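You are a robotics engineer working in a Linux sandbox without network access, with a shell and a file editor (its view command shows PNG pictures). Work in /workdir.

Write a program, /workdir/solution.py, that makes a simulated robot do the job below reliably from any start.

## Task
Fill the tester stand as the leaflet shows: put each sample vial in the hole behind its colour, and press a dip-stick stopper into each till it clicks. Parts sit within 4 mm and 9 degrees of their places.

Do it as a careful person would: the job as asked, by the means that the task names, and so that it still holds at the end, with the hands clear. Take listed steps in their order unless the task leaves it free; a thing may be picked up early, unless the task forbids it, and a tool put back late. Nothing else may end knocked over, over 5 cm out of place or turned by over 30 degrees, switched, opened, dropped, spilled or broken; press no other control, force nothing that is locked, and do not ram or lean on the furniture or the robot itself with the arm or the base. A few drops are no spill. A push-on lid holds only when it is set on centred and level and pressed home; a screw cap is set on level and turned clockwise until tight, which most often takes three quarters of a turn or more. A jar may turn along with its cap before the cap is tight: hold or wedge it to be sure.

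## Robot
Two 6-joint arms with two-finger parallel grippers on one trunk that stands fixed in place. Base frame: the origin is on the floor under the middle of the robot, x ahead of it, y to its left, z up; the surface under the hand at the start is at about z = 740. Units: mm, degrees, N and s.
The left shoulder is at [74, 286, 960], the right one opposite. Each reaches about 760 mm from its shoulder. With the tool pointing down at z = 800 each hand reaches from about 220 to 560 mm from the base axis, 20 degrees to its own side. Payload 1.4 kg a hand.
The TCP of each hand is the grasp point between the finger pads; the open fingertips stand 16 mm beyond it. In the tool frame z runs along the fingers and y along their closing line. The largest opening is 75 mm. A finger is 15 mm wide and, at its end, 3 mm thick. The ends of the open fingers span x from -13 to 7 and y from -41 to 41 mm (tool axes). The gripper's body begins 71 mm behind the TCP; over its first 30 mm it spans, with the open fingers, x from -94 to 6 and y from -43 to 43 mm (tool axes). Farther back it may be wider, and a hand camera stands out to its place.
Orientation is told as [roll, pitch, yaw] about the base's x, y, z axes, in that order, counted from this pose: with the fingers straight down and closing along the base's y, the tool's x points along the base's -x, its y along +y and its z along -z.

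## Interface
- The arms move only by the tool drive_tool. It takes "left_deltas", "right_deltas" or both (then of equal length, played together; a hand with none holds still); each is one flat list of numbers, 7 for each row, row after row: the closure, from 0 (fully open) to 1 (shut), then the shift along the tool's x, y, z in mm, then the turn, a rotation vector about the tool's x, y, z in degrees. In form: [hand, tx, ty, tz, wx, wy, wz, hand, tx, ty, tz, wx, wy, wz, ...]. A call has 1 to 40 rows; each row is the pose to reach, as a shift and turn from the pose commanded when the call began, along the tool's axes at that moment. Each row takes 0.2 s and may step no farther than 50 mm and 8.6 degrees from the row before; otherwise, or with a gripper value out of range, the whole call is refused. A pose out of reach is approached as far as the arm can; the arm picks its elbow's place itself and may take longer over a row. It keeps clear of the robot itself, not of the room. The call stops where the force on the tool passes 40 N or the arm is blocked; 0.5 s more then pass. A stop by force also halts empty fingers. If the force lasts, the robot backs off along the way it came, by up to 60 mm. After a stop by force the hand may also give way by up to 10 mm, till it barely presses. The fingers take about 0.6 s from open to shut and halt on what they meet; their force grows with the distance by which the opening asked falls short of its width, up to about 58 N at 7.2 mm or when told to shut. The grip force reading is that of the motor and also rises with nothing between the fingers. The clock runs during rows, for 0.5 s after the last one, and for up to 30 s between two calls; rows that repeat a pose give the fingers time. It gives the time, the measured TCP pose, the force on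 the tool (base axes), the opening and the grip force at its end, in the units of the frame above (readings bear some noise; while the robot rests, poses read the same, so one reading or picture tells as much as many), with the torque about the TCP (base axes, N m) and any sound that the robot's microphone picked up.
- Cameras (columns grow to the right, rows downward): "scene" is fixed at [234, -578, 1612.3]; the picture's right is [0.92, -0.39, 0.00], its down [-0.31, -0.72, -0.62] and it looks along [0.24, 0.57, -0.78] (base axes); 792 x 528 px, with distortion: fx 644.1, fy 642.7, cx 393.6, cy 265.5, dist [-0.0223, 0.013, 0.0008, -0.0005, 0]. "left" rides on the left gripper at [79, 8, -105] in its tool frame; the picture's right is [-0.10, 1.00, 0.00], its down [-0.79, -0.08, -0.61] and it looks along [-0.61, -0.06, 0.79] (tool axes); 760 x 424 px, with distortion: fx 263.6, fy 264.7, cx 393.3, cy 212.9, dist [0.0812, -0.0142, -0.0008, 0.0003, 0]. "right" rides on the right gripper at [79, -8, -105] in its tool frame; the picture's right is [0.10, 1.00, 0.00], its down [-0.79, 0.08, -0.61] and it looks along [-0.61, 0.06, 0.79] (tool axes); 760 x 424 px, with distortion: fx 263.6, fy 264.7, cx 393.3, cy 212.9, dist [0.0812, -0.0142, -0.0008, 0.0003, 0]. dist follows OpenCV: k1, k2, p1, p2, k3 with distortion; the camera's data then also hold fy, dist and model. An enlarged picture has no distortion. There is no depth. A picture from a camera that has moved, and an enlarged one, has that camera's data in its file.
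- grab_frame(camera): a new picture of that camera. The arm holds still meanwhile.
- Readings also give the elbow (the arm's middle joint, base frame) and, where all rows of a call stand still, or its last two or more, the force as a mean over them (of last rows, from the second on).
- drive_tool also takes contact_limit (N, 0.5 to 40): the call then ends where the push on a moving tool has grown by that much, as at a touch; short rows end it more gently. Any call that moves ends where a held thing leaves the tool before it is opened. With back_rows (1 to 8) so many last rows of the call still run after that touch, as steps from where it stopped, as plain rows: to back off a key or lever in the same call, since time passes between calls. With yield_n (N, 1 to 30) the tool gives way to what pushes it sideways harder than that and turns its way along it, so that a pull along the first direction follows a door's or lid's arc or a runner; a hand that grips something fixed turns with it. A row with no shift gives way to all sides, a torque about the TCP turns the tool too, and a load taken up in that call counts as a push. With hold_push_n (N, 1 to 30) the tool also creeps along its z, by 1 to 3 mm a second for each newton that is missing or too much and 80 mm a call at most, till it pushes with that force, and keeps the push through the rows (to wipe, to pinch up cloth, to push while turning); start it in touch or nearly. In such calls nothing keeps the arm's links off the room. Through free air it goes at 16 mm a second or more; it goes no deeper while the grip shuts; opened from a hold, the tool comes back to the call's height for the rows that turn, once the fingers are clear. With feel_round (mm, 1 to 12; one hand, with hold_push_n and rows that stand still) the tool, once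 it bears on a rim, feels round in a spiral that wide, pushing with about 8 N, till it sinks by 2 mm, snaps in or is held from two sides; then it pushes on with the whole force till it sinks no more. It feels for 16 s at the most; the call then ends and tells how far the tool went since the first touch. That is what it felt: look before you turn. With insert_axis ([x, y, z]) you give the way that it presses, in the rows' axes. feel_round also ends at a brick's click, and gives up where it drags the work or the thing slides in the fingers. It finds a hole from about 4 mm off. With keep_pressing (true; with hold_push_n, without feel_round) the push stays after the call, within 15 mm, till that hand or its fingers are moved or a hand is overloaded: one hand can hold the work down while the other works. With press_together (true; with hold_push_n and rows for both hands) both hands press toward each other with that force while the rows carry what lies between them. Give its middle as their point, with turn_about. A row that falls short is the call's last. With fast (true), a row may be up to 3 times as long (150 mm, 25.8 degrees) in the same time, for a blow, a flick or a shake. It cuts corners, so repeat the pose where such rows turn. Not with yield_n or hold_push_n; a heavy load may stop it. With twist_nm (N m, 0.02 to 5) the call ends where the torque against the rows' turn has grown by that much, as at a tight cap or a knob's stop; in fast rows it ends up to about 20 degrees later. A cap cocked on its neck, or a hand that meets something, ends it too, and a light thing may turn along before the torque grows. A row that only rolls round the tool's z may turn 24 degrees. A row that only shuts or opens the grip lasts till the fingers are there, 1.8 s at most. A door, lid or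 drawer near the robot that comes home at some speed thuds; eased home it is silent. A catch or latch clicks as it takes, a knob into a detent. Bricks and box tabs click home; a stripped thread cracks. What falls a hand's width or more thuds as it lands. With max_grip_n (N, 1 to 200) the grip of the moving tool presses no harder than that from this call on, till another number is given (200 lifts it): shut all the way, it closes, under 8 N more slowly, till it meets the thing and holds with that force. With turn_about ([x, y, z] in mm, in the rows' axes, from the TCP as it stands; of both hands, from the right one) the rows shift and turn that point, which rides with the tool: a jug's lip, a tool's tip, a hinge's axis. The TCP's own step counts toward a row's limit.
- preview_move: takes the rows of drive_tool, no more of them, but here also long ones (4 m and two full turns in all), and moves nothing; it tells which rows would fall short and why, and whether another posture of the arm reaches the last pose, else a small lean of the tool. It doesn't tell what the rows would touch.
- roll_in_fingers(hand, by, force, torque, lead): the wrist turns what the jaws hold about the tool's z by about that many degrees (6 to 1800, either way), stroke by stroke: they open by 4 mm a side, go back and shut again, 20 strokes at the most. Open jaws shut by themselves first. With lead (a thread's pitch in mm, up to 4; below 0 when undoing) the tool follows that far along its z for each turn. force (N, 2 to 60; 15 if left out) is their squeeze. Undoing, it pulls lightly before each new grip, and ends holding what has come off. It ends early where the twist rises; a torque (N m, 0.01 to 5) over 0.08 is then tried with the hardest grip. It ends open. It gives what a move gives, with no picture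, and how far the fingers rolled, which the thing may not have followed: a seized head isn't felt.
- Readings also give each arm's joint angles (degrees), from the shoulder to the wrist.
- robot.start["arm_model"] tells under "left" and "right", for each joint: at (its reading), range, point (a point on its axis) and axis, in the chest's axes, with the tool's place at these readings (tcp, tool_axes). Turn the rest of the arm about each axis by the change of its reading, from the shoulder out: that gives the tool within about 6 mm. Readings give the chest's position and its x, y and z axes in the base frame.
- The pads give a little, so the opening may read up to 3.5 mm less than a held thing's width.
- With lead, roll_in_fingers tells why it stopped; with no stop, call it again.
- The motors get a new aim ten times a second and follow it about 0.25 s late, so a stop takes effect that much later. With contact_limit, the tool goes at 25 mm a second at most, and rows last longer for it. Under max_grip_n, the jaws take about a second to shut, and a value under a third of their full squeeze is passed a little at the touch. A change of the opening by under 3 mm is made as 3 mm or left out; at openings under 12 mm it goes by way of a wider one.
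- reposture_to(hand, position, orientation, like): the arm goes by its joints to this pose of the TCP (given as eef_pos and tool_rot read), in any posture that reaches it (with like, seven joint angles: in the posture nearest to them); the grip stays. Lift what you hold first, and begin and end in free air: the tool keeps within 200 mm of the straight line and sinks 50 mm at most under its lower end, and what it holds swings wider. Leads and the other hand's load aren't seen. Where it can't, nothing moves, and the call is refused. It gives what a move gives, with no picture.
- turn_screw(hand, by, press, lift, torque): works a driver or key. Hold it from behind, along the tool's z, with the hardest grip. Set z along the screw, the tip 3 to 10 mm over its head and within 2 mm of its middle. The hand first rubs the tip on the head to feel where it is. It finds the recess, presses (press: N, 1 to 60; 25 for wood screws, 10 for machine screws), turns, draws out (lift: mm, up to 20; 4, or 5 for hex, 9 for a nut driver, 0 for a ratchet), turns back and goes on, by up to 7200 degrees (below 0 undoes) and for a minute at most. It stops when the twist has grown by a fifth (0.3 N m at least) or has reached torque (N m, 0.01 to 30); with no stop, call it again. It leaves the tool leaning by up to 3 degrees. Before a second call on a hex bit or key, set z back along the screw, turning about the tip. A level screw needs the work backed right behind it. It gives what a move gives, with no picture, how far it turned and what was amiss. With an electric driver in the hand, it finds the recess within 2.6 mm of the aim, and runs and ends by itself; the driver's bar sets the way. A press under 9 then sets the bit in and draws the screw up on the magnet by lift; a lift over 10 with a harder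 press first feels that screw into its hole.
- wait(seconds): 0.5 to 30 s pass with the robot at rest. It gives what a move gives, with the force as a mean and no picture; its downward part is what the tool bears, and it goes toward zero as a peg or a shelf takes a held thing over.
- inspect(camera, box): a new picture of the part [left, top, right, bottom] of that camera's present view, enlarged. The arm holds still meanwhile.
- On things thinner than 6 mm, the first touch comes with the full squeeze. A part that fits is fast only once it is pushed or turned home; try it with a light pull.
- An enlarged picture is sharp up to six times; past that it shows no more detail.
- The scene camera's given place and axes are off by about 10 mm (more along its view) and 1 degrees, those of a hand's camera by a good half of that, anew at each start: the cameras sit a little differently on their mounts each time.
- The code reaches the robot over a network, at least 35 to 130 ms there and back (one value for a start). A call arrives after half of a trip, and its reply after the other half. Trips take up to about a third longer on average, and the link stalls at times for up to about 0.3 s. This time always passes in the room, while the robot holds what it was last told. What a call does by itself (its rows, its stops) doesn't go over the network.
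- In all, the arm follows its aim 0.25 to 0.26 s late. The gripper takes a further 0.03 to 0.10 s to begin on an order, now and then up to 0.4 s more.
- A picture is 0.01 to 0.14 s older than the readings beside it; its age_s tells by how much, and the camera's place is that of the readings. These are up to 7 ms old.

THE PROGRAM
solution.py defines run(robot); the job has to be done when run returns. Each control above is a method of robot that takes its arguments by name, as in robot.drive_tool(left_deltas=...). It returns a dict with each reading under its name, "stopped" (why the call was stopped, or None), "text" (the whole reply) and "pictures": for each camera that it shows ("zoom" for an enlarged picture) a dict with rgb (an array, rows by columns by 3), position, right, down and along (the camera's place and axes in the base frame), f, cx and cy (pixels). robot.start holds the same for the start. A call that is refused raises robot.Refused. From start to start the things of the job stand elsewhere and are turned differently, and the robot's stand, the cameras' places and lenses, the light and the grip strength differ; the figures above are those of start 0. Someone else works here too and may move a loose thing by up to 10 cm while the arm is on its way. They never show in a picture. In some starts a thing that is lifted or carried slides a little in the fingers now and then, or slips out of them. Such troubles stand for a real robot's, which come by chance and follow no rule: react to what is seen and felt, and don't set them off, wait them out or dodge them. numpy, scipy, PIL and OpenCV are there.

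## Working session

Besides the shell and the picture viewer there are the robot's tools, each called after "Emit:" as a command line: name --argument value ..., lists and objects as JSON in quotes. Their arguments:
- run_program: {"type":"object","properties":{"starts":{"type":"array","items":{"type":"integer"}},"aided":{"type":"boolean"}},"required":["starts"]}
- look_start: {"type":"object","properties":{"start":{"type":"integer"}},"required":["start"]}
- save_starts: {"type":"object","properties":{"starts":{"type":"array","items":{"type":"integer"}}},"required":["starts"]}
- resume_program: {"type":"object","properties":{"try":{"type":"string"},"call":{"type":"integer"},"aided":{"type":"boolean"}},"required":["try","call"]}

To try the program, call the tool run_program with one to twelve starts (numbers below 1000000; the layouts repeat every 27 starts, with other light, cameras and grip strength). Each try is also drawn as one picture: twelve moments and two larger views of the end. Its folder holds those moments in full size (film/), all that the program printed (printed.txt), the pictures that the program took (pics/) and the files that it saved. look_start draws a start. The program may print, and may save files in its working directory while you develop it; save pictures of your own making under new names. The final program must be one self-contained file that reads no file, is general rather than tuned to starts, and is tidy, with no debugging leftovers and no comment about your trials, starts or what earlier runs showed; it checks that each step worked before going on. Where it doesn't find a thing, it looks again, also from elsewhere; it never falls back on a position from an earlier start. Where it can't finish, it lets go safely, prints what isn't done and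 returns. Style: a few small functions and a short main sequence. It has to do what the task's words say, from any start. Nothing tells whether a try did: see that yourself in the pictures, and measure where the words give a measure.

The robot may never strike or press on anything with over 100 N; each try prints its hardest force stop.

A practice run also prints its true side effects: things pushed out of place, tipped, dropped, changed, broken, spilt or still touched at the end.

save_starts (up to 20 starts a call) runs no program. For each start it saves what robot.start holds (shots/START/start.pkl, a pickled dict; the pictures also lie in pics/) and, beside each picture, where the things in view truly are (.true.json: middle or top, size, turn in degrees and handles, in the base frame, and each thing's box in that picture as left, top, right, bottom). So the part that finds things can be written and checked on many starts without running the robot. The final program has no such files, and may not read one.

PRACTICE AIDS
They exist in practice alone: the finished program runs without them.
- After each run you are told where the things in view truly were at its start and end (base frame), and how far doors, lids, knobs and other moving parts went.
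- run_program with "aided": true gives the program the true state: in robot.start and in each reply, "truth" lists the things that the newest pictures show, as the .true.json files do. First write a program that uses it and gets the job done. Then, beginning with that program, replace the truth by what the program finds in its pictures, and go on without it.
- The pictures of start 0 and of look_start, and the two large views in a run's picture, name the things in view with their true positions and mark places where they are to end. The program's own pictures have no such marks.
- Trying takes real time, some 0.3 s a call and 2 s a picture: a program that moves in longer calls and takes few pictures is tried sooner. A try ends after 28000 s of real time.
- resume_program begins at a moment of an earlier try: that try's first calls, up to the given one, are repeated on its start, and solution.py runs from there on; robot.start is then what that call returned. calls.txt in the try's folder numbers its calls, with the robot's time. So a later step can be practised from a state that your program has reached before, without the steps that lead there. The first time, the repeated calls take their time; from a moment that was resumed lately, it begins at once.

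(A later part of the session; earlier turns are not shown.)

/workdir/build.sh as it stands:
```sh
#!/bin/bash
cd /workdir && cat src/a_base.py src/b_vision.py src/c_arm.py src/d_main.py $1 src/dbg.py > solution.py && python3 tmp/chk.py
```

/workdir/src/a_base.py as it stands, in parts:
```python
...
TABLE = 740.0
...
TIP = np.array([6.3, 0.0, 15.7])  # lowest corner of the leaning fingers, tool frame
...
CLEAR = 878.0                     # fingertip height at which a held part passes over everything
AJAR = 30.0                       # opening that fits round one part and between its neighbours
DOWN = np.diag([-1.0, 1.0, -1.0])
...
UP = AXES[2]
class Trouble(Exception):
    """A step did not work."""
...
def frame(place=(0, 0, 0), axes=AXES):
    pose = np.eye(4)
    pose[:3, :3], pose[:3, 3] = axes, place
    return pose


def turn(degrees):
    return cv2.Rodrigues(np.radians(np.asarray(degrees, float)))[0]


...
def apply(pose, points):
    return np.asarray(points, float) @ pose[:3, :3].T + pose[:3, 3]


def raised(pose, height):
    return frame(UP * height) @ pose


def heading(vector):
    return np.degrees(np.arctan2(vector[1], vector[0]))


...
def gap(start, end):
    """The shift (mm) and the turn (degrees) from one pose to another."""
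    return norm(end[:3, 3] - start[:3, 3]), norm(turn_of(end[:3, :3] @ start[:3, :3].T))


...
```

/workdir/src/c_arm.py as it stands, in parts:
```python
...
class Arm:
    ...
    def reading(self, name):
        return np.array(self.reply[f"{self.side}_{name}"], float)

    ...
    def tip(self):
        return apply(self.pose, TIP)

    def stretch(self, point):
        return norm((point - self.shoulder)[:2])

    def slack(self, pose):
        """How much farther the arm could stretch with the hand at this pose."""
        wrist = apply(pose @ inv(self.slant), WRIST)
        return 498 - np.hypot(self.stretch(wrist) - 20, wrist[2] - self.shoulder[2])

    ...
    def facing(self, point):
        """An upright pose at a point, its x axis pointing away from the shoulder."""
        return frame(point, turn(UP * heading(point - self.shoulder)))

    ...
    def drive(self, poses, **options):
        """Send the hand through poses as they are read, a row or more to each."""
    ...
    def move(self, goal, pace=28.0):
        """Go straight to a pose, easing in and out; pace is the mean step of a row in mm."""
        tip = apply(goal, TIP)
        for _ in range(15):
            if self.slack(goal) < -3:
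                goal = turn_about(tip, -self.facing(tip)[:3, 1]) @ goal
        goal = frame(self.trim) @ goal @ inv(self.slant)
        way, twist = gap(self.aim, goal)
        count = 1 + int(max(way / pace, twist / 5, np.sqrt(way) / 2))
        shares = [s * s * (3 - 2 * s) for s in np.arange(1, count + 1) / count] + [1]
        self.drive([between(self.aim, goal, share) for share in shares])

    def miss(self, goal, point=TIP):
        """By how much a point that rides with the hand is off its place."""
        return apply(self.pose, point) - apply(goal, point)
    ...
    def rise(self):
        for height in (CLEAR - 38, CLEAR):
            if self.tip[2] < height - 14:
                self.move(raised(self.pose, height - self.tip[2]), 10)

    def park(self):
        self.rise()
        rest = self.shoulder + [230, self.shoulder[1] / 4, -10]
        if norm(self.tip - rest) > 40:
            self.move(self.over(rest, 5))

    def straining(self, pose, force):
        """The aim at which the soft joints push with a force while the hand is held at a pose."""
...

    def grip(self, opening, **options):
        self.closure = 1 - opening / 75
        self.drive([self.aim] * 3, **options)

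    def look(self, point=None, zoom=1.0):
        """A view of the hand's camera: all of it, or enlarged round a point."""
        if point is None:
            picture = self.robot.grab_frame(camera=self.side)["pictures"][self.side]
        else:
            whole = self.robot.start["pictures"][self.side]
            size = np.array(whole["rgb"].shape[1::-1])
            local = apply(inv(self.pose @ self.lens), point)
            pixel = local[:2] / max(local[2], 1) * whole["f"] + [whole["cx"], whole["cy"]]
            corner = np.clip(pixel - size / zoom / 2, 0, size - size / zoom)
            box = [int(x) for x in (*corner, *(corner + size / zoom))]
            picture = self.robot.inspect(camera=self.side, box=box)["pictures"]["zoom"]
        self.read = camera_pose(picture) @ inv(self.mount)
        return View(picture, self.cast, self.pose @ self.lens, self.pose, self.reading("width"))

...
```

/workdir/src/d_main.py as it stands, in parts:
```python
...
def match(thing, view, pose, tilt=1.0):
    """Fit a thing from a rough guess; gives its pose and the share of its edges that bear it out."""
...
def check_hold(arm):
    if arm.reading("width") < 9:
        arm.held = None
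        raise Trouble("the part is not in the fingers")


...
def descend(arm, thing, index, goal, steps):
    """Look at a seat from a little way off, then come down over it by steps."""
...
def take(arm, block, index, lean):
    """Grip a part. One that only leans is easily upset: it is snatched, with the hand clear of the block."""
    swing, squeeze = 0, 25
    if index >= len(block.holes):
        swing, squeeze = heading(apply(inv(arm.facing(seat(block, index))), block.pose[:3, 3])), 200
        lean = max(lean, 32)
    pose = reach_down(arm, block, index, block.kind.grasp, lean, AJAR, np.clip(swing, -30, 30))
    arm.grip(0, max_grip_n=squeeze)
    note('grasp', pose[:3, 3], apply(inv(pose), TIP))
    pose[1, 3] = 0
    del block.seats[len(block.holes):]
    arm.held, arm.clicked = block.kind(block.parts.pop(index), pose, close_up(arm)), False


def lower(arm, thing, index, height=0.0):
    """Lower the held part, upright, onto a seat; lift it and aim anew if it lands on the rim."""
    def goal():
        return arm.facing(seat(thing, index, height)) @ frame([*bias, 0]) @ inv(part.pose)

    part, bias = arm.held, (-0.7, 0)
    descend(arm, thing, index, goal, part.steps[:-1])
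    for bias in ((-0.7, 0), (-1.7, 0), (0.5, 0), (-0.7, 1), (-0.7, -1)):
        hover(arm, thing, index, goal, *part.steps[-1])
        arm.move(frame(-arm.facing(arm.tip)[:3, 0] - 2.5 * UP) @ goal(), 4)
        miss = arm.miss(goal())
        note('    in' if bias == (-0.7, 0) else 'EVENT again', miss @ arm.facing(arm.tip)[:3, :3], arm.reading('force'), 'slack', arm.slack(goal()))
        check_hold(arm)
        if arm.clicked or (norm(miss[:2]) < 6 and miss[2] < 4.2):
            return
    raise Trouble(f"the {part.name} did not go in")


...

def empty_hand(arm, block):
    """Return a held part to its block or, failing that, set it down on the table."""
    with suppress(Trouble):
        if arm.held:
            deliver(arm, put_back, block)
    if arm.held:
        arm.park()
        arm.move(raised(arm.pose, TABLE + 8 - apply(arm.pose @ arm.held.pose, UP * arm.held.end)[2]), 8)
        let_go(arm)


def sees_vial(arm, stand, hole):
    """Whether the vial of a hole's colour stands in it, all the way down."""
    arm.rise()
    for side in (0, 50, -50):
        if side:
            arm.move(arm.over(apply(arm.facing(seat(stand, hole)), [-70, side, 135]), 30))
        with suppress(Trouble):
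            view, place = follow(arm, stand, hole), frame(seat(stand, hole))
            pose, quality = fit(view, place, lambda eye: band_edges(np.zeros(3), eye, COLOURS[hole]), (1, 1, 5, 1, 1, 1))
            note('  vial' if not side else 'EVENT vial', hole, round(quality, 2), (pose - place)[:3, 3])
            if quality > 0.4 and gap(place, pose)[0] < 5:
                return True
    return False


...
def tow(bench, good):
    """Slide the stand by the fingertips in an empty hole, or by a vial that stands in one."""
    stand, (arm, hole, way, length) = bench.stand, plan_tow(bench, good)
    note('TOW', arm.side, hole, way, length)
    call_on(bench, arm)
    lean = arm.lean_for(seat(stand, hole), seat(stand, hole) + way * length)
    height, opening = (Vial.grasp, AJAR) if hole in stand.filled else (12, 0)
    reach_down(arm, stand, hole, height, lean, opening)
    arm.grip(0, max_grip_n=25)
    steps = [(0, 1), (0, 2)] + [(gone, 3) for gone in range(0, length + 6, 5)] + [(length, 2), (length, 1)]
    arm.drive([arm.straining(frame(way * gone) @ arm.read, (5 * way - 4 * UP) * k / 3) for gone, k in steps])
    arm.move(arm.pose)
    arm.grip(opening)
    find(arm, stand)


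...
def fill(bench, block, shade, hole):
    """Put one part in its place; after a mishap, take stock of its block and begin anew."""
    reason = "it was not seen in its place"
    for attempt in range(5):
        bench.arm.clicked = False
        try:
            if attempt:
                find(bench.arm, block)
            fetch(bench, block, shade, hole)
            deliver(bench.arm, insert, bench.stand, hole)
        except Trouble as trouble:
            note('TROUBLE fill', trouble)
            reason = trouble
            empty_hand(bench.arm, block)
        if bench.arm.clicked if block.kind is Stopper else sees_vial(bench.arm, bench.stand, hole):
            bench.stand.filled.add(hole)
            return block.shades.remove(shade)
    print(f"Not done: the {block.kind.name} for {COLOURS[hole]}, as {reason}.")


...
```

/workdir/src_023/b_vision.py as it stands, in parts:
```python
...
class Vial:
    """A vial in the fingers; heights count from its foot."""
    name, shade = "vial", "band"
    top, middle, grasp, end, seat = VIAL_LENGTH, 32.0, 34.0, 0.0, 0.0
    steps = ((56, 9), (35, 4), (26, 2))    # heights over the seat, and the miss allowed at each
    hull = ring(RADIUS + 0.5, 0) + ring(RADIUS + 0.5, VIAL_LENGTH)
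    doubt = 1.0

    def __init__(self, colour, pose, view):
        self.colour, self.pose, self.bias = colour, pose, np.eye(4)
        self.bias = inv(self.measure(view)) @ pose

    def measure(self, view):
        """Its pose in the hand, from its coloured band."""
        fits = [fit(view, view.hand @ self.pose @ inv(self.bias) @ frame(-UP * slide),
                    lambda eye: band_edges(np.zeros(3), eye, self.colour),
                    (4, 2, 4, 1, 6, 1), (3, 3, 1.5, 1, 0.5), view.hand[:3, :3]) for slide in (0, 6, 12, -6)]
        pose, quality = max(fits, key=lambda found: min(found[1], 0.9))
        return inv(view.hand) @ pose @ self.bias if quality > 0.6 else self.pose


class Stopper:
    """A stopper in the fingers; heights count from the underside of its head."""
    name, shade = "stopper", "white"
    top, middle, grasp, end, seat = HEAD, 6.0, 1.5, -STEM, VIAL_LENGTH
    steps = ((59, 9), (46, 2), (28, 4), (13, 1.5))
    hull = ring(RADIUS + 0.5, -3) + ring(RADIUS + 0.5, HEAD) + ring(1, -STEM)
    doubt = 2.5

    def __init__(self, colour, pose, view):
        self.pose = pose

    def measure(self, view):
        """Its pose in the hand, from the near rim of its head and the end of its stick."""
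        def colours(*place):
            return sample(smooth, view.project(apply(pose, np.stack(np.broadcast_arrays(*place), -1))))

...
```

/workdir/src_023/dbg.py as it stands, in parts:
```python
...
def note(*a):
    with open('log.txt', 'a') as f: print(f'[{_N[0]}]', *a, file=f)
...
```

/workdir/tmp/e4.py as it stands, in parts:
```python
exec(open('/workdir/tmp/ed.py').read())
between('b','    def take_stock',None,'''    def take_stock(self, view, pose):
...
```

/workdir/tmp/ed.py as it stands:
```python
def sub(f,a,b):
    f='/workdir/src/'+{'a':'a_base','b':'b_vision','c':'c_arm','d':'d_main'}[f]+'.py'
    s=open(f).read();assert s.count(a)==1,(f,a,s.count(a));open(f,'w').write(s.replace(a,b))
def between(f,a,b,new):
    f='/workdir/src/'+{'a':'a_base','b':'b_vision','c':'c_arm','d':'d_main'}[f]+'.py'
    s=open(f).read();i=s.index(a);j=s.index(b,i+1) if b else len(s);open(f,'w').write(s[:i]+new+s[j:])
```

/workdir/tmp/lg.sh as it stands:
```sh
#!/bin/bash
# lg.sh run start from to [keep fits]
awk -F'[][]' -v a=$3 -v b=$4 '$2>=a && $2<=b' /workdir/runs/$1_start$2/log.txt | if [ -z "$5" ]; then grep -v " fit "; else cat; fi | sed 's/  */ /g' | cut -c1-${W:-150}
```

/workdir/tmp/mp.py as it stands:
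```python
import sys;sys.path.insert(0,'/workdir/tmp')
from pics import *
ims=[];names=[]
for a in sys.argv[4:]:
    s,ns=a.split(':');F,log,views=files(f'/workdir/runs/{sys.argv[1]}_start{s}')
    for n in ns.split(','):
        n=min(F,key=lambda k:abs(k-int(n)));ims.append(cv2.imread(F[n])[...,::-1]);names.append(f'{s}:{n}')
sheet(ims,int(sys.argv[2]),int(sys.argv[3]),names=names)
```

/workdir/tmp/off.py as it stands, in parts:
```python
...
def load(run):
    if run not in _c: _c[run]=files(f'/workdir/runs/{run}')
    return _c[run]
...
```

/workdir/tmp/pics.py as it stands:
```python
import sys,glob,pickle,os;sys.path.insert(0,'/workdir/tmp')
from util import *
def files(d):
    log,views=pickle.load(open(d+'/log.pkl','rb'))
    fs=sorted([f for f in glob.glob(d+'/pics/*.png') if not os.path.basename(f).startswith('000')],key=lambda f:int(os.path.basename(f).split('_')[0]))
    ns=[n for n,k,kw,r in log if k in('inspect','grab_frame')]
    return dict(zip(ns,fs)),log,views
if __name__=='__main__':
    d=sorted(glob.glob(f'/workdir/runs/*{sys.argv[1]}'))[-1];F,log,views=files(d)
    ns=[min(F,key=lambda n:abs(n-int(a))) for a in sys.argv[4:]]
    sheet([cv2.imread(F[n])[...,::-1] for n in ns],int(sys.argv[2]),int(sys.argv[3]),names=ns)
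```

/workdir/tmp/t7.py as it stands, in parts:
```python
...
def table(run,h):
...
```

```bash
cd /workdir && cat > tmp/aim.py <<'E'
import pickle,numpy as np,glob,sys
exec(open('/workdir/src/a_base.py').read())
np.set_printoptions(precision=1,suppress=True,linewidth=200)
def rp(r,s): return frame(r[s+'_eef_pos'],Rotation.from_euler('xyz',r[s+'_tool_rot'],degrees=True).as_matrix()@DOWN)
for d in sorted(glob.glob(f'/workdir/runs/{sys.argv[1]}_*/log.pkl')):
    log,_=pickle.load(open(d,'rb'))
    aim={};G={'left':[],'right':[]};last=None
    for n,k,kw,r in log:
        if k!='drive_tool': continue
        s='left' if 'left_deltas' in kw else 'right'
        row=np.array(kw[s+'_deltas']).reshape(-1,7)[-1]
        if s not in aim: aim[s]=rp(r,s) if last is None else rp(last,s)@frame(row[1:4],turn(row[4:]))
        else: aim[s]=aim[s]@frame(row[1:4],turn(row[4:]))
        if r['stopped']: aim[s]=rp(r,s)
        last=r
        if apply(aim[s],TIP)[2]>864: G[s].append(gap(aim[s],rp(r,s)))
    print(d.split('/')[-2],[(np.percentile(np.array(g),[50,95,100],axis=0).T.ravel()) for g in G.values()])
E
python3 tmp/aim.py 028; python3 tmp/aim.py 029; tmp/lg.sh 029 23 116 192
```

```text
028_start15 [array([3.5, 5.6, 7.3, 0.5, 0.7, 0.8]), array([2.4, 6.1, 7. , 0.4, 0.6, 0.6])]
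028_start16 [array([2.2, 5.6, 6.3, 0.4, 0.9, 1. ]), array([2.6, 6.2, 6.9, 0.4, 0.7, 0.8])]
028_start17 [array([3. , 6.7, 7.7, 0.5, 0.7, 0.9]), array([2.8, 5.6, 6.2, 0.3, 0.5, 0.7])]
028_start19 [array([3.6, 5.6, 6.3, 0.5, 0.7, 0.8]), array([2.3, 6.7, 7.1, 0.4, 0.5, 0.7])]
028_start20 [array([4.7, 7.9, 8.2, 0.5, 1. , 1.2]), array([3.1, 6. , 7.4, 0.5, 0.8, 0.8])]
028_start21 [array([2.5, 6. , 8.3, 0.3, 0.8, 1. ]), array([3. , 8.1, 8.5, 0.4, 0.7, 0.9])]
029_start23 [array([3.8, 6.2, 7.6, 0.6, 1. , 1. ]), array([2.8, 6.3, 6.6, 0.5, 0.8, 1. ])]
029_start24 [array([ 3.7,  8.2, 24.9,  0.6,  3.7,  4.3]), array([1.7, 5.7, 5.7, 0.3, 0.5, 0.6])]
029_start25 [array([3.6, 6.2, 7.4, 0.4, 0.6, 0.9]), array([ 2.7,  6.8, 10.2,  0.4,  0.6,  0.8])]
029_start26 [array([3.9, 8.6, 9.9, 0.7, 1.1, 1.1]), array([2.4, 4.9, 5.2, 0.4, 0.6, 0.7])]
029_start27 [array([3.2, 7.7, 7.9, 0.5, 0.7, 0.8]), array([1.9, 5.3, 6. , 0.4, 0.6, 0.7])]
029_start28 [array([4. , 7.5, 8.5, 0.6, 0.9, 1.1]), array([12.8, 25.2, 29.9,  0.7,  3.9,  4.6])]
029_start30 [array([4. , 6.6, 7.1, 0.4, 0.8, 0.8]), array([3.8, 7. , 7.4, 0.4, 0.7, 0.9])]
029_start31 [array([4.7, 6.8, 6.9, 0.5, 0.8, 0.8]), array([ 8.8, 22.3, 25.6,  2.9,  4.4,  4.6])]
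[116] miss 36 [-4. 1.3 -1.9] [ 0.5 -0.4 -2.2]
[118] miss 20 [0.7 0.7 1.1] [-0. -0.6 -2.4]
[120] miss 8 [-0.5 -0.5 0.8] [-0.1 -0.4 -2.5]
[122] miss 0 [-0.5 -0.6 1.3] [-0.2 -0.4 -2.6]
[123] grasp [19.2 0.7 48.6] [-2.5 -0.6 35.3]
[128] held [ 2.3 0.2 -0.6] [ 0.3 -2. 0. ] [([394.0, 46.0, 854.0], 2)] 12.6
[136] EVENT slip [array([-0.6, -2. ]), array([-1.1, -1.5]), array([-0.4, -2.2]), array([-0.6, -2. ]), array([-0.7, -1.9])]
[139] miss 56 [ 0.3 1.7 -0.9] [-0.7 -0.6 -2.4]
[141] miss 35 [-0.1 -0. 1.9] [-1. -0.5 -2.7]
[143] miss 26 [-0.5 -0.1 0.8] [-1. -0.4 -2.8]
[144] in [ 2.5 -0.1 12.9] [0.8 0.2 1.7] slack 89.49041205313642
[146] miss 26 [ -4.4 -0.8 -10.6] [-0.2 -1. -1.3]
[148] miss 26 [-2.5 -0.7 -6.8] [ 0.2 -1.2 0. ]
[150] miss 26 [-2.5 -0.8 -5.7] [ 0.7 -1.5 1.2]
[152] miss 26 [-0.2 -0.8 -2.7] [ 0.3 -1.5 1.7]
[153] EVENT again [ 2.2 -1.1 12.8] [ 1. -0.9 6.2] slack 90.22220804624936
[155] miss 26 [-1.5 -0.7 -3. ] [ 0.5 -1.4 2.5]
[156] EVENT again [ 3.6 -0.9 5.6] [ 0.2 -0.2 1.3] slack 88.20883976716914
[158] miss 26 [-1.4 -1.1 -3.4] [ 0.7 -1.3 3.2]
[159] EVENT again [ 4.6 -0.5 6.7] [-0.7 0.4 1.6] slack 89.74876268620272
[161] miss 26 [-1.1 1.4 -2.9] [ 0.5 -1.3 3.8]
[162] EVENT again [ 2.2 0.7 12.8] [ 0.4 -0.1 4.8] slack 89.29923735633753
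[162] TROUBLE the vial did not go in
[166] held [-2.5 -0.2 -0.1] [-0.2 4.2 -0. ] [([391.0, 42.0, 860.0], 4)] 12.6
[174] EVENT slip [array([-0.1, 4.2]), array([0.3, 3.7]), array([0.6, 3.4]), array([0.2, 3.8]), array([-0.2, 4.2])]
[177] miss 56 [-0.1 -1. 2.5] [ 0.3 -1.1 2.2]
[179] miss 35 [ 1. -0.9 6.2] [-0.2 -0.7 0.8]
[181] miss 26 [ 0.2 -0.9 5. ] [-0.3 -0.3 -0.5]
[182] in [ 2.7 -0.1 2.4] [ 0.4 -0.4 0.8] slack 106.15425891831364
[186] vial 3 0.8 [ 0.3 -0.4 -1.1]
[186] TAKE left orange 5 4 25 {1: 'blue', 5: 'orange'}
[190] miss 36 [ 1. -2.8 2.3] [-0.6 0.3 -1.3]
[192] miss 20 [ 0.3 -1.7 4.7] [-0.7 0.8 -2.4]
```

```bash
cd /workdir && cat > tmp/tr.py <<'E'
"""tr.py RUN_startS from to key : the true part nearest the working hand, in the hand's frame"""
import pickle,numpy as np,sys
exec(open('/workdir/src/a_base.py').read())
np.set_printoptions(precision=1,suppress=True,linewidth=200)
log,_=pickle.load(open(f'/workdir/runs/{sys.argv[1]}/log.pkl','rb'))
for n,k,kw,r in log:
    if int(sys.argv[2])<=n<=int(sys.argv[3]) and k=='drive_tool':
        s='left' if 'left_deltas' in kw else 'right'
        p=np.array(r[s+'_eef_pos'])
        T=sorted([t for t in r['truth'] if sys.argv[4] in t['name']],key=lambda t:np.linalg.norm(np.array(t['centre'])-p))[:1]
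        print(n,p,np.array(r[s+'_tool_rot']),r[s+'_width'],np.array(r[s+'_force']),[(t['centre'],t['tilt'],t['yaw']) for t in T],[t['centre'][:2] for t in r['truth'] if 'marble' in t['name']],r.get('heard') or '')
E
python3 tmp/tr.py 029_start23 122 185 purple\ sample; python3 tmp/mp.py 029 3 560 23:124,128,143,146,166,181
```

```text
123 [508.3 206.6 801.1] [ -1.3 -29.9 -11.1] 12.6 [ 2.6 -0.2 -1. ] [([508.0, 210.0, 768.0], 0, -52.0)] [[469.0, -7.0]] 
125 [505.5 207.2 848.3] [ -1.2 -29.1 -11.2] 12.6 [ 0.2  0.9 -1.4] [([506.0, 211.0, 815.0], 2, -51.0)] [[469.0, -7.0]] 
126 [504.6 207.8 887.2] [ -1.2 -28.8 -11.2] 12.6 [ 0.1  0.1 -1.6] [([505.0, 211.0, 853.0], 1, -51.0)] [[469.0, -7.0]] 
127 [389.6  33.8 890.8] [ -1.8 -29.5 -38. ] 12.6 [ 0.   0.6 -0.1] [([394.0, 46.0, 854.0], 2, -78.0)] [[469.0, -7.0]] 
129 [355.4 105.8 896.1] [ -1.8 -29.2 -37.8] 12.6 [ 0.5 -0.4  0.6] [([357.0, 115.0, 860.0], 1, -78.0)] [[469.0, -7.0]] 
131 [306.1  88.3 907.9] [ -2.1 -29.7 -38. ] 12.6 [0.9 1.4 0.3] [([311.0, 101.0, 871.0], 2, -79.0)] [[469.0, -7.0]] 
133 [311.1  55.8 898.1] [ -2.  -29.4 -38. ] 12.6 [-1.2  3.5  0.4] [([317.0, 70.0, 862.0], 2, -79.0)] [[469.0, -7.0]] 
135 [370.9  51.5 893.4] [ -1.8 -30.1 -37.9] 12.6 [-2.2 -0.3 -0.5] [([374.0, 62.0, 857.0], 2, -78.0)] [[469.0, -7.0]] 
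138 [444.3 -11.9 866.2] [ -2.1 -28.8 -38.3] 12.6 [-1.7  2.   0. ] [([448.0, 0.0, 829.0], 1, -79.0)] [[469.0, -7.0]] 
140 [443.3 -13.3 847.8] [ -2.1 -28.7 -38.3] 12.6 [-0.4  0.9 -0.2] [([447.0, -1.0, 811.0], 1, -79.0)] [[469.0, -7.0]] 
142 [443.3 -13.4 837.7] [ -2.1 -28.6 -38.3] 12.6 [ 0.5 -0.4  0.3] [([447.0, 0.0, 801.0], 1, -79.0)] [[469.0, -7.0]] 
144 [444.7 -14.8 823.9] [ -2.4 -29.3 -38.2] 12.6 [0.8 0.2 1.7] [([447.0, -2.0, 789.0], 2, -79.0)] [[469.0, -7.0]] 
145 [440.3 -11.  826.9] [ -2.4 -27.6 -38.2] 12.6 [-0.4 -0.3 -1.4] [([442.0, 2.0, 790.0], 4, -79.0)] [[469.0, -7.0]] 
147 [441.7 -11.7 830.8] [ -2.4 -27.8 -38.2] 12.6 [ 0.4 -0.7 -1.7] [([443.0, 1.0, 794.0], 4, -79.0)] [[469.0, -7.0]] 
149 [441.9 -11.5 831.8] [ -2.4 -27.8 -38.2] 12.6 [ 0.4 -0.7 -1.4] [([443.0, 1.0, 795.0], 4, -78.0)] [[469.0, -7.0]] 
151 [444.4 -11.9 835.3] [ -2.4 -28.1 -38.1] 12.6 [ 4.4 -5.2 -1.6] [([445.0, 0.0, 798.0], 4, -78.0)] [[469.0, -7.0]] 
153 [444.9 -13.4 824.5] [ -2.4 -28.8 -38.1] 12.6 [ 1.  -0.9  6.2] [([447.0, -1.0, 789.0], 3, -78.0)] [[469.0, -7.0]] 
154 [444.9 -12.7 834.5] [ -2.4 -27.8 -38.1] 12.6 [-1.7  0.7 -1.4] [([446.0, -1.0, 798.0], 4, -78.0)] [[469.0, -7.0]] 
156 [447.4 -15.6 816.7] [ -2.4 -29.2 -38.1] 12.6 [ 0.2 -0.2  1.3] [([450.0, -3.0, 780.0], 3, -78.0)] [[469.0, -7.0]] 
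157 [444.4 -11.4 834. ] [ -2.4 -27.9 -38.1] 12.6 [ 0.  -1.2 -0.4] [([446.0, 1.0, 797.0], 4, -78.0)] [[469.0, -7.0]] 
159 [448.  -14.  818.4] [ -2.5 -29.4 -38. ] 12.6 [-0.7  0.4  1.6] [([450.0, -2.0, 783.0], 2, -78.0)] [[469.0, -7.0]] 
160 [444.4 -12.5 834.8] [ -2.5 -27.8 -38.1] 12.6 [ 1.4 -1.9 -0.9] [([446.0, 1.0, 798.0], 4, -78.0)] [[469.0, -7.0]] 
162 [445.3 -14.4 824.3] [ -2.5 -28.8 -38.1] 12.6 [ 0.4 -0.1  4.8] [([448.0, -1.0, 789.0], 3, -78.0)] [[469.0, -7.0]] 
163 [445.5 -13.9 855.1] [ -2.5 -28.2 -38.1] 12.6 [-1.5  1.2 -1.7] [([448.0, -1.0, 818.0], 4, -78.0)] [[469.0, -7.0]] 
164 [445.7 -14.4 892.4] [ -2.5 -27.6 -38.1] 12.6 [ 0.5 -0.1 -0.9] [([448.0, -2.0, 855.0], 4, -78.0)] [[469.0, -7.0]] 
165 [389.2  30.  896.1] [ -2.6 -27.5 -37.9] 12.6 [ 2.5 -0.8  0.4] [([391.0, 42.0, 860.0], 4, -78.0)] [[469.0, -7.0]] 
167 [357.6  99.4 908.2] [ -2.4 -27.4 -37.8] 12.6 [ 2.  -1.5 -0.2] [([358.0, 110.0, 873.0], 4, -78.0)] [[469.0, -7.0]] 
169 [307.8  83.9 919.5] [ -2.8 -27.6 -37.8] 12.6 [ 2.2 -2.5 -0.2] [([311.0, 97.0, 884.0], 4, -78.0)] [[469.0, -7.0]] 
171 [311.6  50.2 910.2] [ -2.8 -27.3 -37.9] 12.6 [-1.   1.7 -0.7] [([316.0, 65.0, 874.0], 4, -78.0)] [[469.0, -7.0]] 
173 [370.8  45.  906.4] [ -2.4 -28.1 -37.8] 12.6 [-1.9  0.7 -0.4] [([372.0, 57.0, 871.0], 3, -78.0)] [[469.0, -7.0]] 
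176 [443.1 -12.2 870.2] [ -2.5 -32.2 -38.2] 12.6 [-1.1  0.9 -0.3] [([447.0, -1.0, 833.0], 1, -78.0)] [[469.0, -7.0]] 
178 [444.5 -12.4 852.9] [ -2.5 -32.3 -38.1] 12.6 [0.2 0.1 1.2] [([448.0, -2.0, 816.0], 1, -78.0)] [[469.0, -7.0]] 
180 [444.  -12.2 842.5] [ -2.5 -32.2 -38.1] 12.6 [1.3 0.3 0.7] [([447.0, -1.0, 805.0], 1, -78.0)] [[469.0, -7.0]] 
182 [445.4 -13.1 814. ] [ -2.4 -32.9 -38.1] 12.6 [ 0.4 -0.4  0.8] [([449.0, -2.0, 777.0], 1, -78.0)] [[469.0, -7.0]] 
183 [444. -13. 813.] [ -2.3 -32.7 -38.2] 29.5 [-0.4  1.3 -0.2] [([450.0, -2.0, 771.0], 0, -78.0)] [[469.0, -7.0]] 
184 [443.4 -12.  850.7] [ -2.3 -31.9 -38.2] 29.5 [ 0.1 -0.9 -0.7] [([450.0, -2.0, 771.0], 0, -78.0)] [[469.0, -7.0]] 
185 [443.3 -11.6 891.3] [ -2.4 -31.5 -38.1] 29.5 [-0.2  1.1  0. ] [([450.0, -2.0, 771.0], 0, -78.0)] [[469.0, -7.0]] 
```

View /workdir/tmp/a.png

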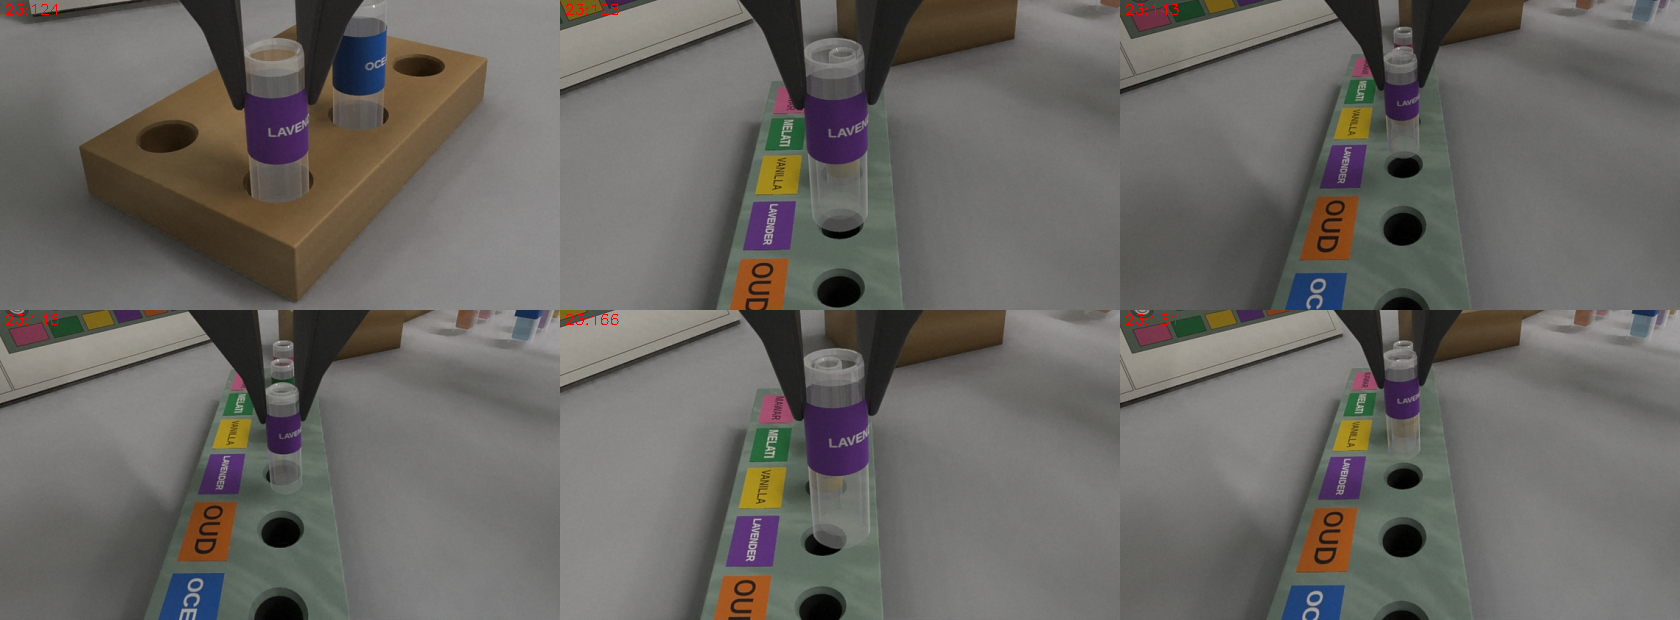

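```bash
cd /workdir && cat > tmp/err.py <<'E'
"""true minus believed place of the held part at the last hover before its first insertion (radial, side, up)"""
import pickle,numpy as np,sys,glob,re
exec(open('/workdir/src/a_base.py').read())
np.set_printoptions(precision=1,suppress=True,linewidth=200)
ALL={'v':[],'s':[]}
for run in sys.argv[1:]:
  for d in sorted(glob.glob(f'/workdir/runs/{run}_*')):
    log,_=pickle.load(open(d+'/log.pkl','rb'));R={n:r for n,k,kw,r in log}
    out=[];last=None
    for l in open(d+'/log.txt'):
        m=re.match(r'\[(\d+)\]\s+(.*)',l)
        if not m: continue
        n,t=int(m[1]),m[2]
        if t.startswith('TAKE'): _,side,shade,idx,hole=t.split()[:5];hole=int(hole)
        if t.startswith('miss'): last=(n,int(t.split()[1]),np.array(t.split('[')[1].split(']')[0].split(),float))
        if t.startswith('in ['):
            n,above,miss=last;T=R[n-1].get('truth');
            if not T: continue
            p=np.array(R[n-1][side+'_eef_pos'])
            part=min([t for t in T if ('dip' if shade=='white' else shade+' sample') in t['name']],key=lambda t:norm(t['centre']-p))
            st=[t for t in T if 'marble' in t['name']][0]
            seat=np.array(st['centre'])+turn(UP*st['yaw'])@[34*(hole-2.5),10,0]
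            seat[2]=780.5 if shade=='white' else 771
            F=turn(UP*heading(seat-[74,286 if side=='left' else -286,0]))
            e=(part['centre']-seat)@F-(miss+[-0.7,0,above])
            ALL['s' if shade=='white' else 'v'].append(e);out.append('%s%4.1f %4.1f'%(side[0],e[0],e[2]))
    print(d.split('start')[-1].rjust(4),'|'.join(out))
for k,v in ALL.items(): print(k,np.mean(v,0),np.std(v,0))
E
python3 tmp/err.py 028 029
```

```text
  15 l 1.4  1.7|l 0.6  1.3|l-0.6  2.1|l 0.2  2.7|l-0.9  1.7|l 1.2 -0.3|r 0.5  0.5|r-0.4  0.5|r 0.2  0.3|r 0.6 -0.4|r-0.5  0.7|r 0.7  1.2
  16 l 1.3  1.7|l 0.9  2.3|l 1.4  2.5|l 1.3  2.4|l 0.8  0.8|l 1.6  1.2|r-0.6  0.6|r-0.2  1.4|r-0.9  1.3|r-1.1  0.8|r-3.0  0.1|r-1.4  0.1
  17 l-0.2  0.2|l 1.0  2.8|l-0.9  2.5|l-0.0  2.5|l 1.0  2.5|l 0.5  3.1|r-1.6  0.2|r-0.4  0.4|r 1.0 -0.2|r 0.6  1.2|r 0.1  0.5|r 0.3  0.3
  19 l 0.2  0.3|l 1.4  2.3|l-1.4  1.9|l 0.3  1.7|l 1.5  2.7|l 0.2  1.1|r 1.1 -2.6|r-1.5 -0.2|r-0.7  0.0|r-0.2 -0.1|r-1.2  1.1|r-1.2  0.2
  20 l 1.9  1.4|l 2.9  1.7|l 1.3  0.9|l 1.0  1.7|l 1.5  2.1|l 0.2  1.8|r 0.7 -1.2|r-0.2  1.9|r-1.3  0.9|r-0.2  1.0|r-2.2  0.2|r-1.4  0.0
  21 l-0.7  0.7|l-0.8  1.5|l-1.1  1.9|l-0.4  2.5|l 0.3  2.9|l-0.2  3.0|l-0.9  0.0|r-1.1 -0.1|r-2.3 -0.4|r-1.0  0.8|r-1.4  1.7|r-0.6  1.0
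  23 l-0.3  3.5|l 0.6  2.2|l-0.9  0.9|l-2.5  3.2|l-2.6  3.0|l 0.2  2.6|l-0.3  3.3|r-1.8  0.1|r-1.8  0.3|r-0.2  0.5|r-0.5  0.4|r 0.6 -1.3|r 0.8  0.9
  24 l 0.3  1.1|l 0.1  1.6|l-1.1  0.5|l-0.1  0.6|l 0.0  0.6|l 0.6  1.7|l-1.1  0.9|l-0.6  1.1|l-1.2 -0.3|l-1.3 -0.1|r 0.3  1.1|r-0.5  0.9
  25 l-0.8  0.5|l 1.1  2.7|l-0.9  1.1|l-0.5  2.7|l 0.0  2.3|l-0.5  2.5|r-0.3  0.8|r-1.9 -0.8|r-0.7  0.3|r-1.1  0.7|r-0.7  1.3|r-1.5  0.8
  26 l 0.7  1.5|l-0.3  0.4|l 1.8  1.9|l 1.6  1.8|l 0.9  2.9|l 1.8  1.8|l-0.7  0.2|l-1.0  1.0|r-0.3  1.6|r 0.9  1.4|r-0.7  1.4|r 0.0 -1.1
  27 l-0.1  0.0|l 0.1  2.0|l 0.4  2.1|l-1.2  2.3|l-0.3  1.7|l 1.1  0.8|r 0.5  0.6|r-1.2  0.4|r-0.4 -1.0|r 0.4 -1.3|r-0.9  0.6|r-1.2  1.2
  28 l 1.4  0.9|l 1.9  2.2|l-0.9  1.3|l-1.2  1.5|l-0.8  0.7|l 1.8  1.9|r 1.2 -0.4|r-0.6  0.4|r-0.9  0.3|r-1.3 -0.5|r-1.5  0.6|r-0.6  1.0
  30 r-0.4  2.8|l-0.3  0.8|l-0.1  2.3|l 0.9  1.0|l 0.4  1.9|l 0.7  1.2|r 0.3 -0.6|r 0.3  1.4|r-0.2  1.4|r-0.8  1.5|r-0.6  0.2|r-0.5 -0.3
  31 r 1.5  0.3|l 2.3  2.5|l 2.4  2.8|l 0.4  1.6|l 0.7  1.9|l 0.3  3.0|r 0.7  0.3|r-1.4 -0.6|r-172.8 -8.4|r-2.2  0.4|r-0.4  0.7|r 1.0  0.6|r-0.3  1.3
v [ 0.3 -0.1  1.8] [1.1 0.6 0.9]
s [-2.6 -1.2  0.3] [18.6 11.5  1.2]
```

```bash
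cd /workdir && python3 - <<'E'
exec(open('tmp/ed.py').read())
between('d','def lower','def empty_hand','''def lower(arm, thing, index, bias):
    """Lower the held part, upright, onto a seat, aiming a little beside it by a bias."""
    def goal():
        return arm.facing(seat(thing, index, height)) @ frame([*bias, 0]) @ inv(part.pose)

    part = arm.held
    height = part.seat if isinstance(thing, Stand) else 0
    descend(arm, thing, index, goal, part.steps)
    arm.move(frame(-arm.facing(arm.tip)[:3, 0] - 2.5 * UP) @ goal(), 4)
    miss = arm.miss(goal())
    note('    in', miss @ arm.facing(arm.tip)[:3, :3], arm.reading('force'), 'slack', arm.slack(goal()))
    check_hold(arm)
    if not arm.clicked and (norm(miss[:2]) > 6 or miss[2] > part.proud):
        raise Trouble(f"the {part.name} did not go in")


def press(arm):
    """Press the held stopper straight down, harder each time, till it has clicked and stays in."""
    start = arm.aim
    for force in (23, 27, 31):
        arm.grip(0, max_grip_n=200)
        rest = arm.read
        pushes = np.interp(range(21), (0, 9, 10, 20), (2, force, force, 3))
        arm.drive([arm.straining(arm.read, -UP * push) for push in pushes])
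        note('    press' if force == 23 else 'EVENT press', force, arm.read[:3, 3] - rest[:3, 3], arm.reading('force'))
        if arm.clicked:
            arm.release()
            note('    opened', arm.read[:3, 3] - rest[:3, 3])
        if arm.clicked:
            return
        arm.drive([raised(start, 3)] * 2)
    raise Trouble("the stopper did not click")


def let_go(arm):
    if arm.reading("width") < AJAR - 3:
        arm.release()
    arm.held = None
    arm.rise()


def deliver(arm, thing, index):
    """Seat the held part and let go of it; after a miss, look and aim anew."""
    for bias in ((-0.5, 0), (0.8, 0), (-1.7, 0), (-0.5, 1), (-0.5, -1)):
        try:
            lower(arm, thing, index, bias)
            if isinstance(thing, Stand) and isinstance(arm.held, Stopper):
                press(arm)
            return let_go(arm)
        except Trouble as trouble:
            note('TROUBLE', trouble)
            reason = trouble
            if not arm.held:
                break
    raise reason


''')
between('d','def empty_hand','def sees_vial','''def empty_hand(arm, block):
    """Return a held part to its block or, failing that, set it down on the table."""
    if arm.held:
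        free = set(range(len(block.holes))) - set(block.parts)
        with suppress(Trouble):
            deliver(arm, block, min(free, key=lambda index: arm.stretch(seat(block, index))))
    if arm.held:
        arm.park()
        arm.move(raised(arm.pose, TABLE + 8 - apply(arm.pose @ arm.held.pose, UP * arm.held.end)[2]), 8)
        let_go(arm)


''')
sub('d','deliver(bench.arm, insert, bench.stand, hole)','deliver(bench.arm, bench.stand, hole)')
sub('d','''    arm.move(arm.pose)
    arm.grip(opening)
''','''    arm.release(opening)
''')
sub('b','''    doubt = 1.0
''','''    doubt = 1.0                            # a shift of its end that calls for a second look
    proud = 8.0                            # stopping higher over its seat, it has not gone in
''')
sub('b','''    doubt = 2.5
''','''    doubt, proud = 2.5, 4.2
''')
between('c','    def grip','    def look(','''    def grip(self, force):
        self.closure = 1.0
        self.drive([self.aim] * 3, max_grip_n=force)

    def release(self, opening=AJAR):
        """Open the fingers where the hand is, and take all strain off the joints."""
        self.closure = 1 - opening / 75
        self.drive([self.read] * 3)

''')
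s=open('src/d_main.py').read().replace('arm.grip(0, max_grip_n=','arm.grip(');open('src/d_main.py','w').write(s)
sub('c','''        self.drive([between(self.aim, goal, share) for share in shares])
''','''        self.drive([between(self.aim, goal, share) for share in shares])
        if tip[2] > CLEAR - 14 and max(np.divide(gap(self.aim, self.read), (16, 2.5))) > 1:
            self.aim = self.read      # so far off in free air, the robot has taken another aim
''')
E
./build.sh
```

```text
(no output)
```

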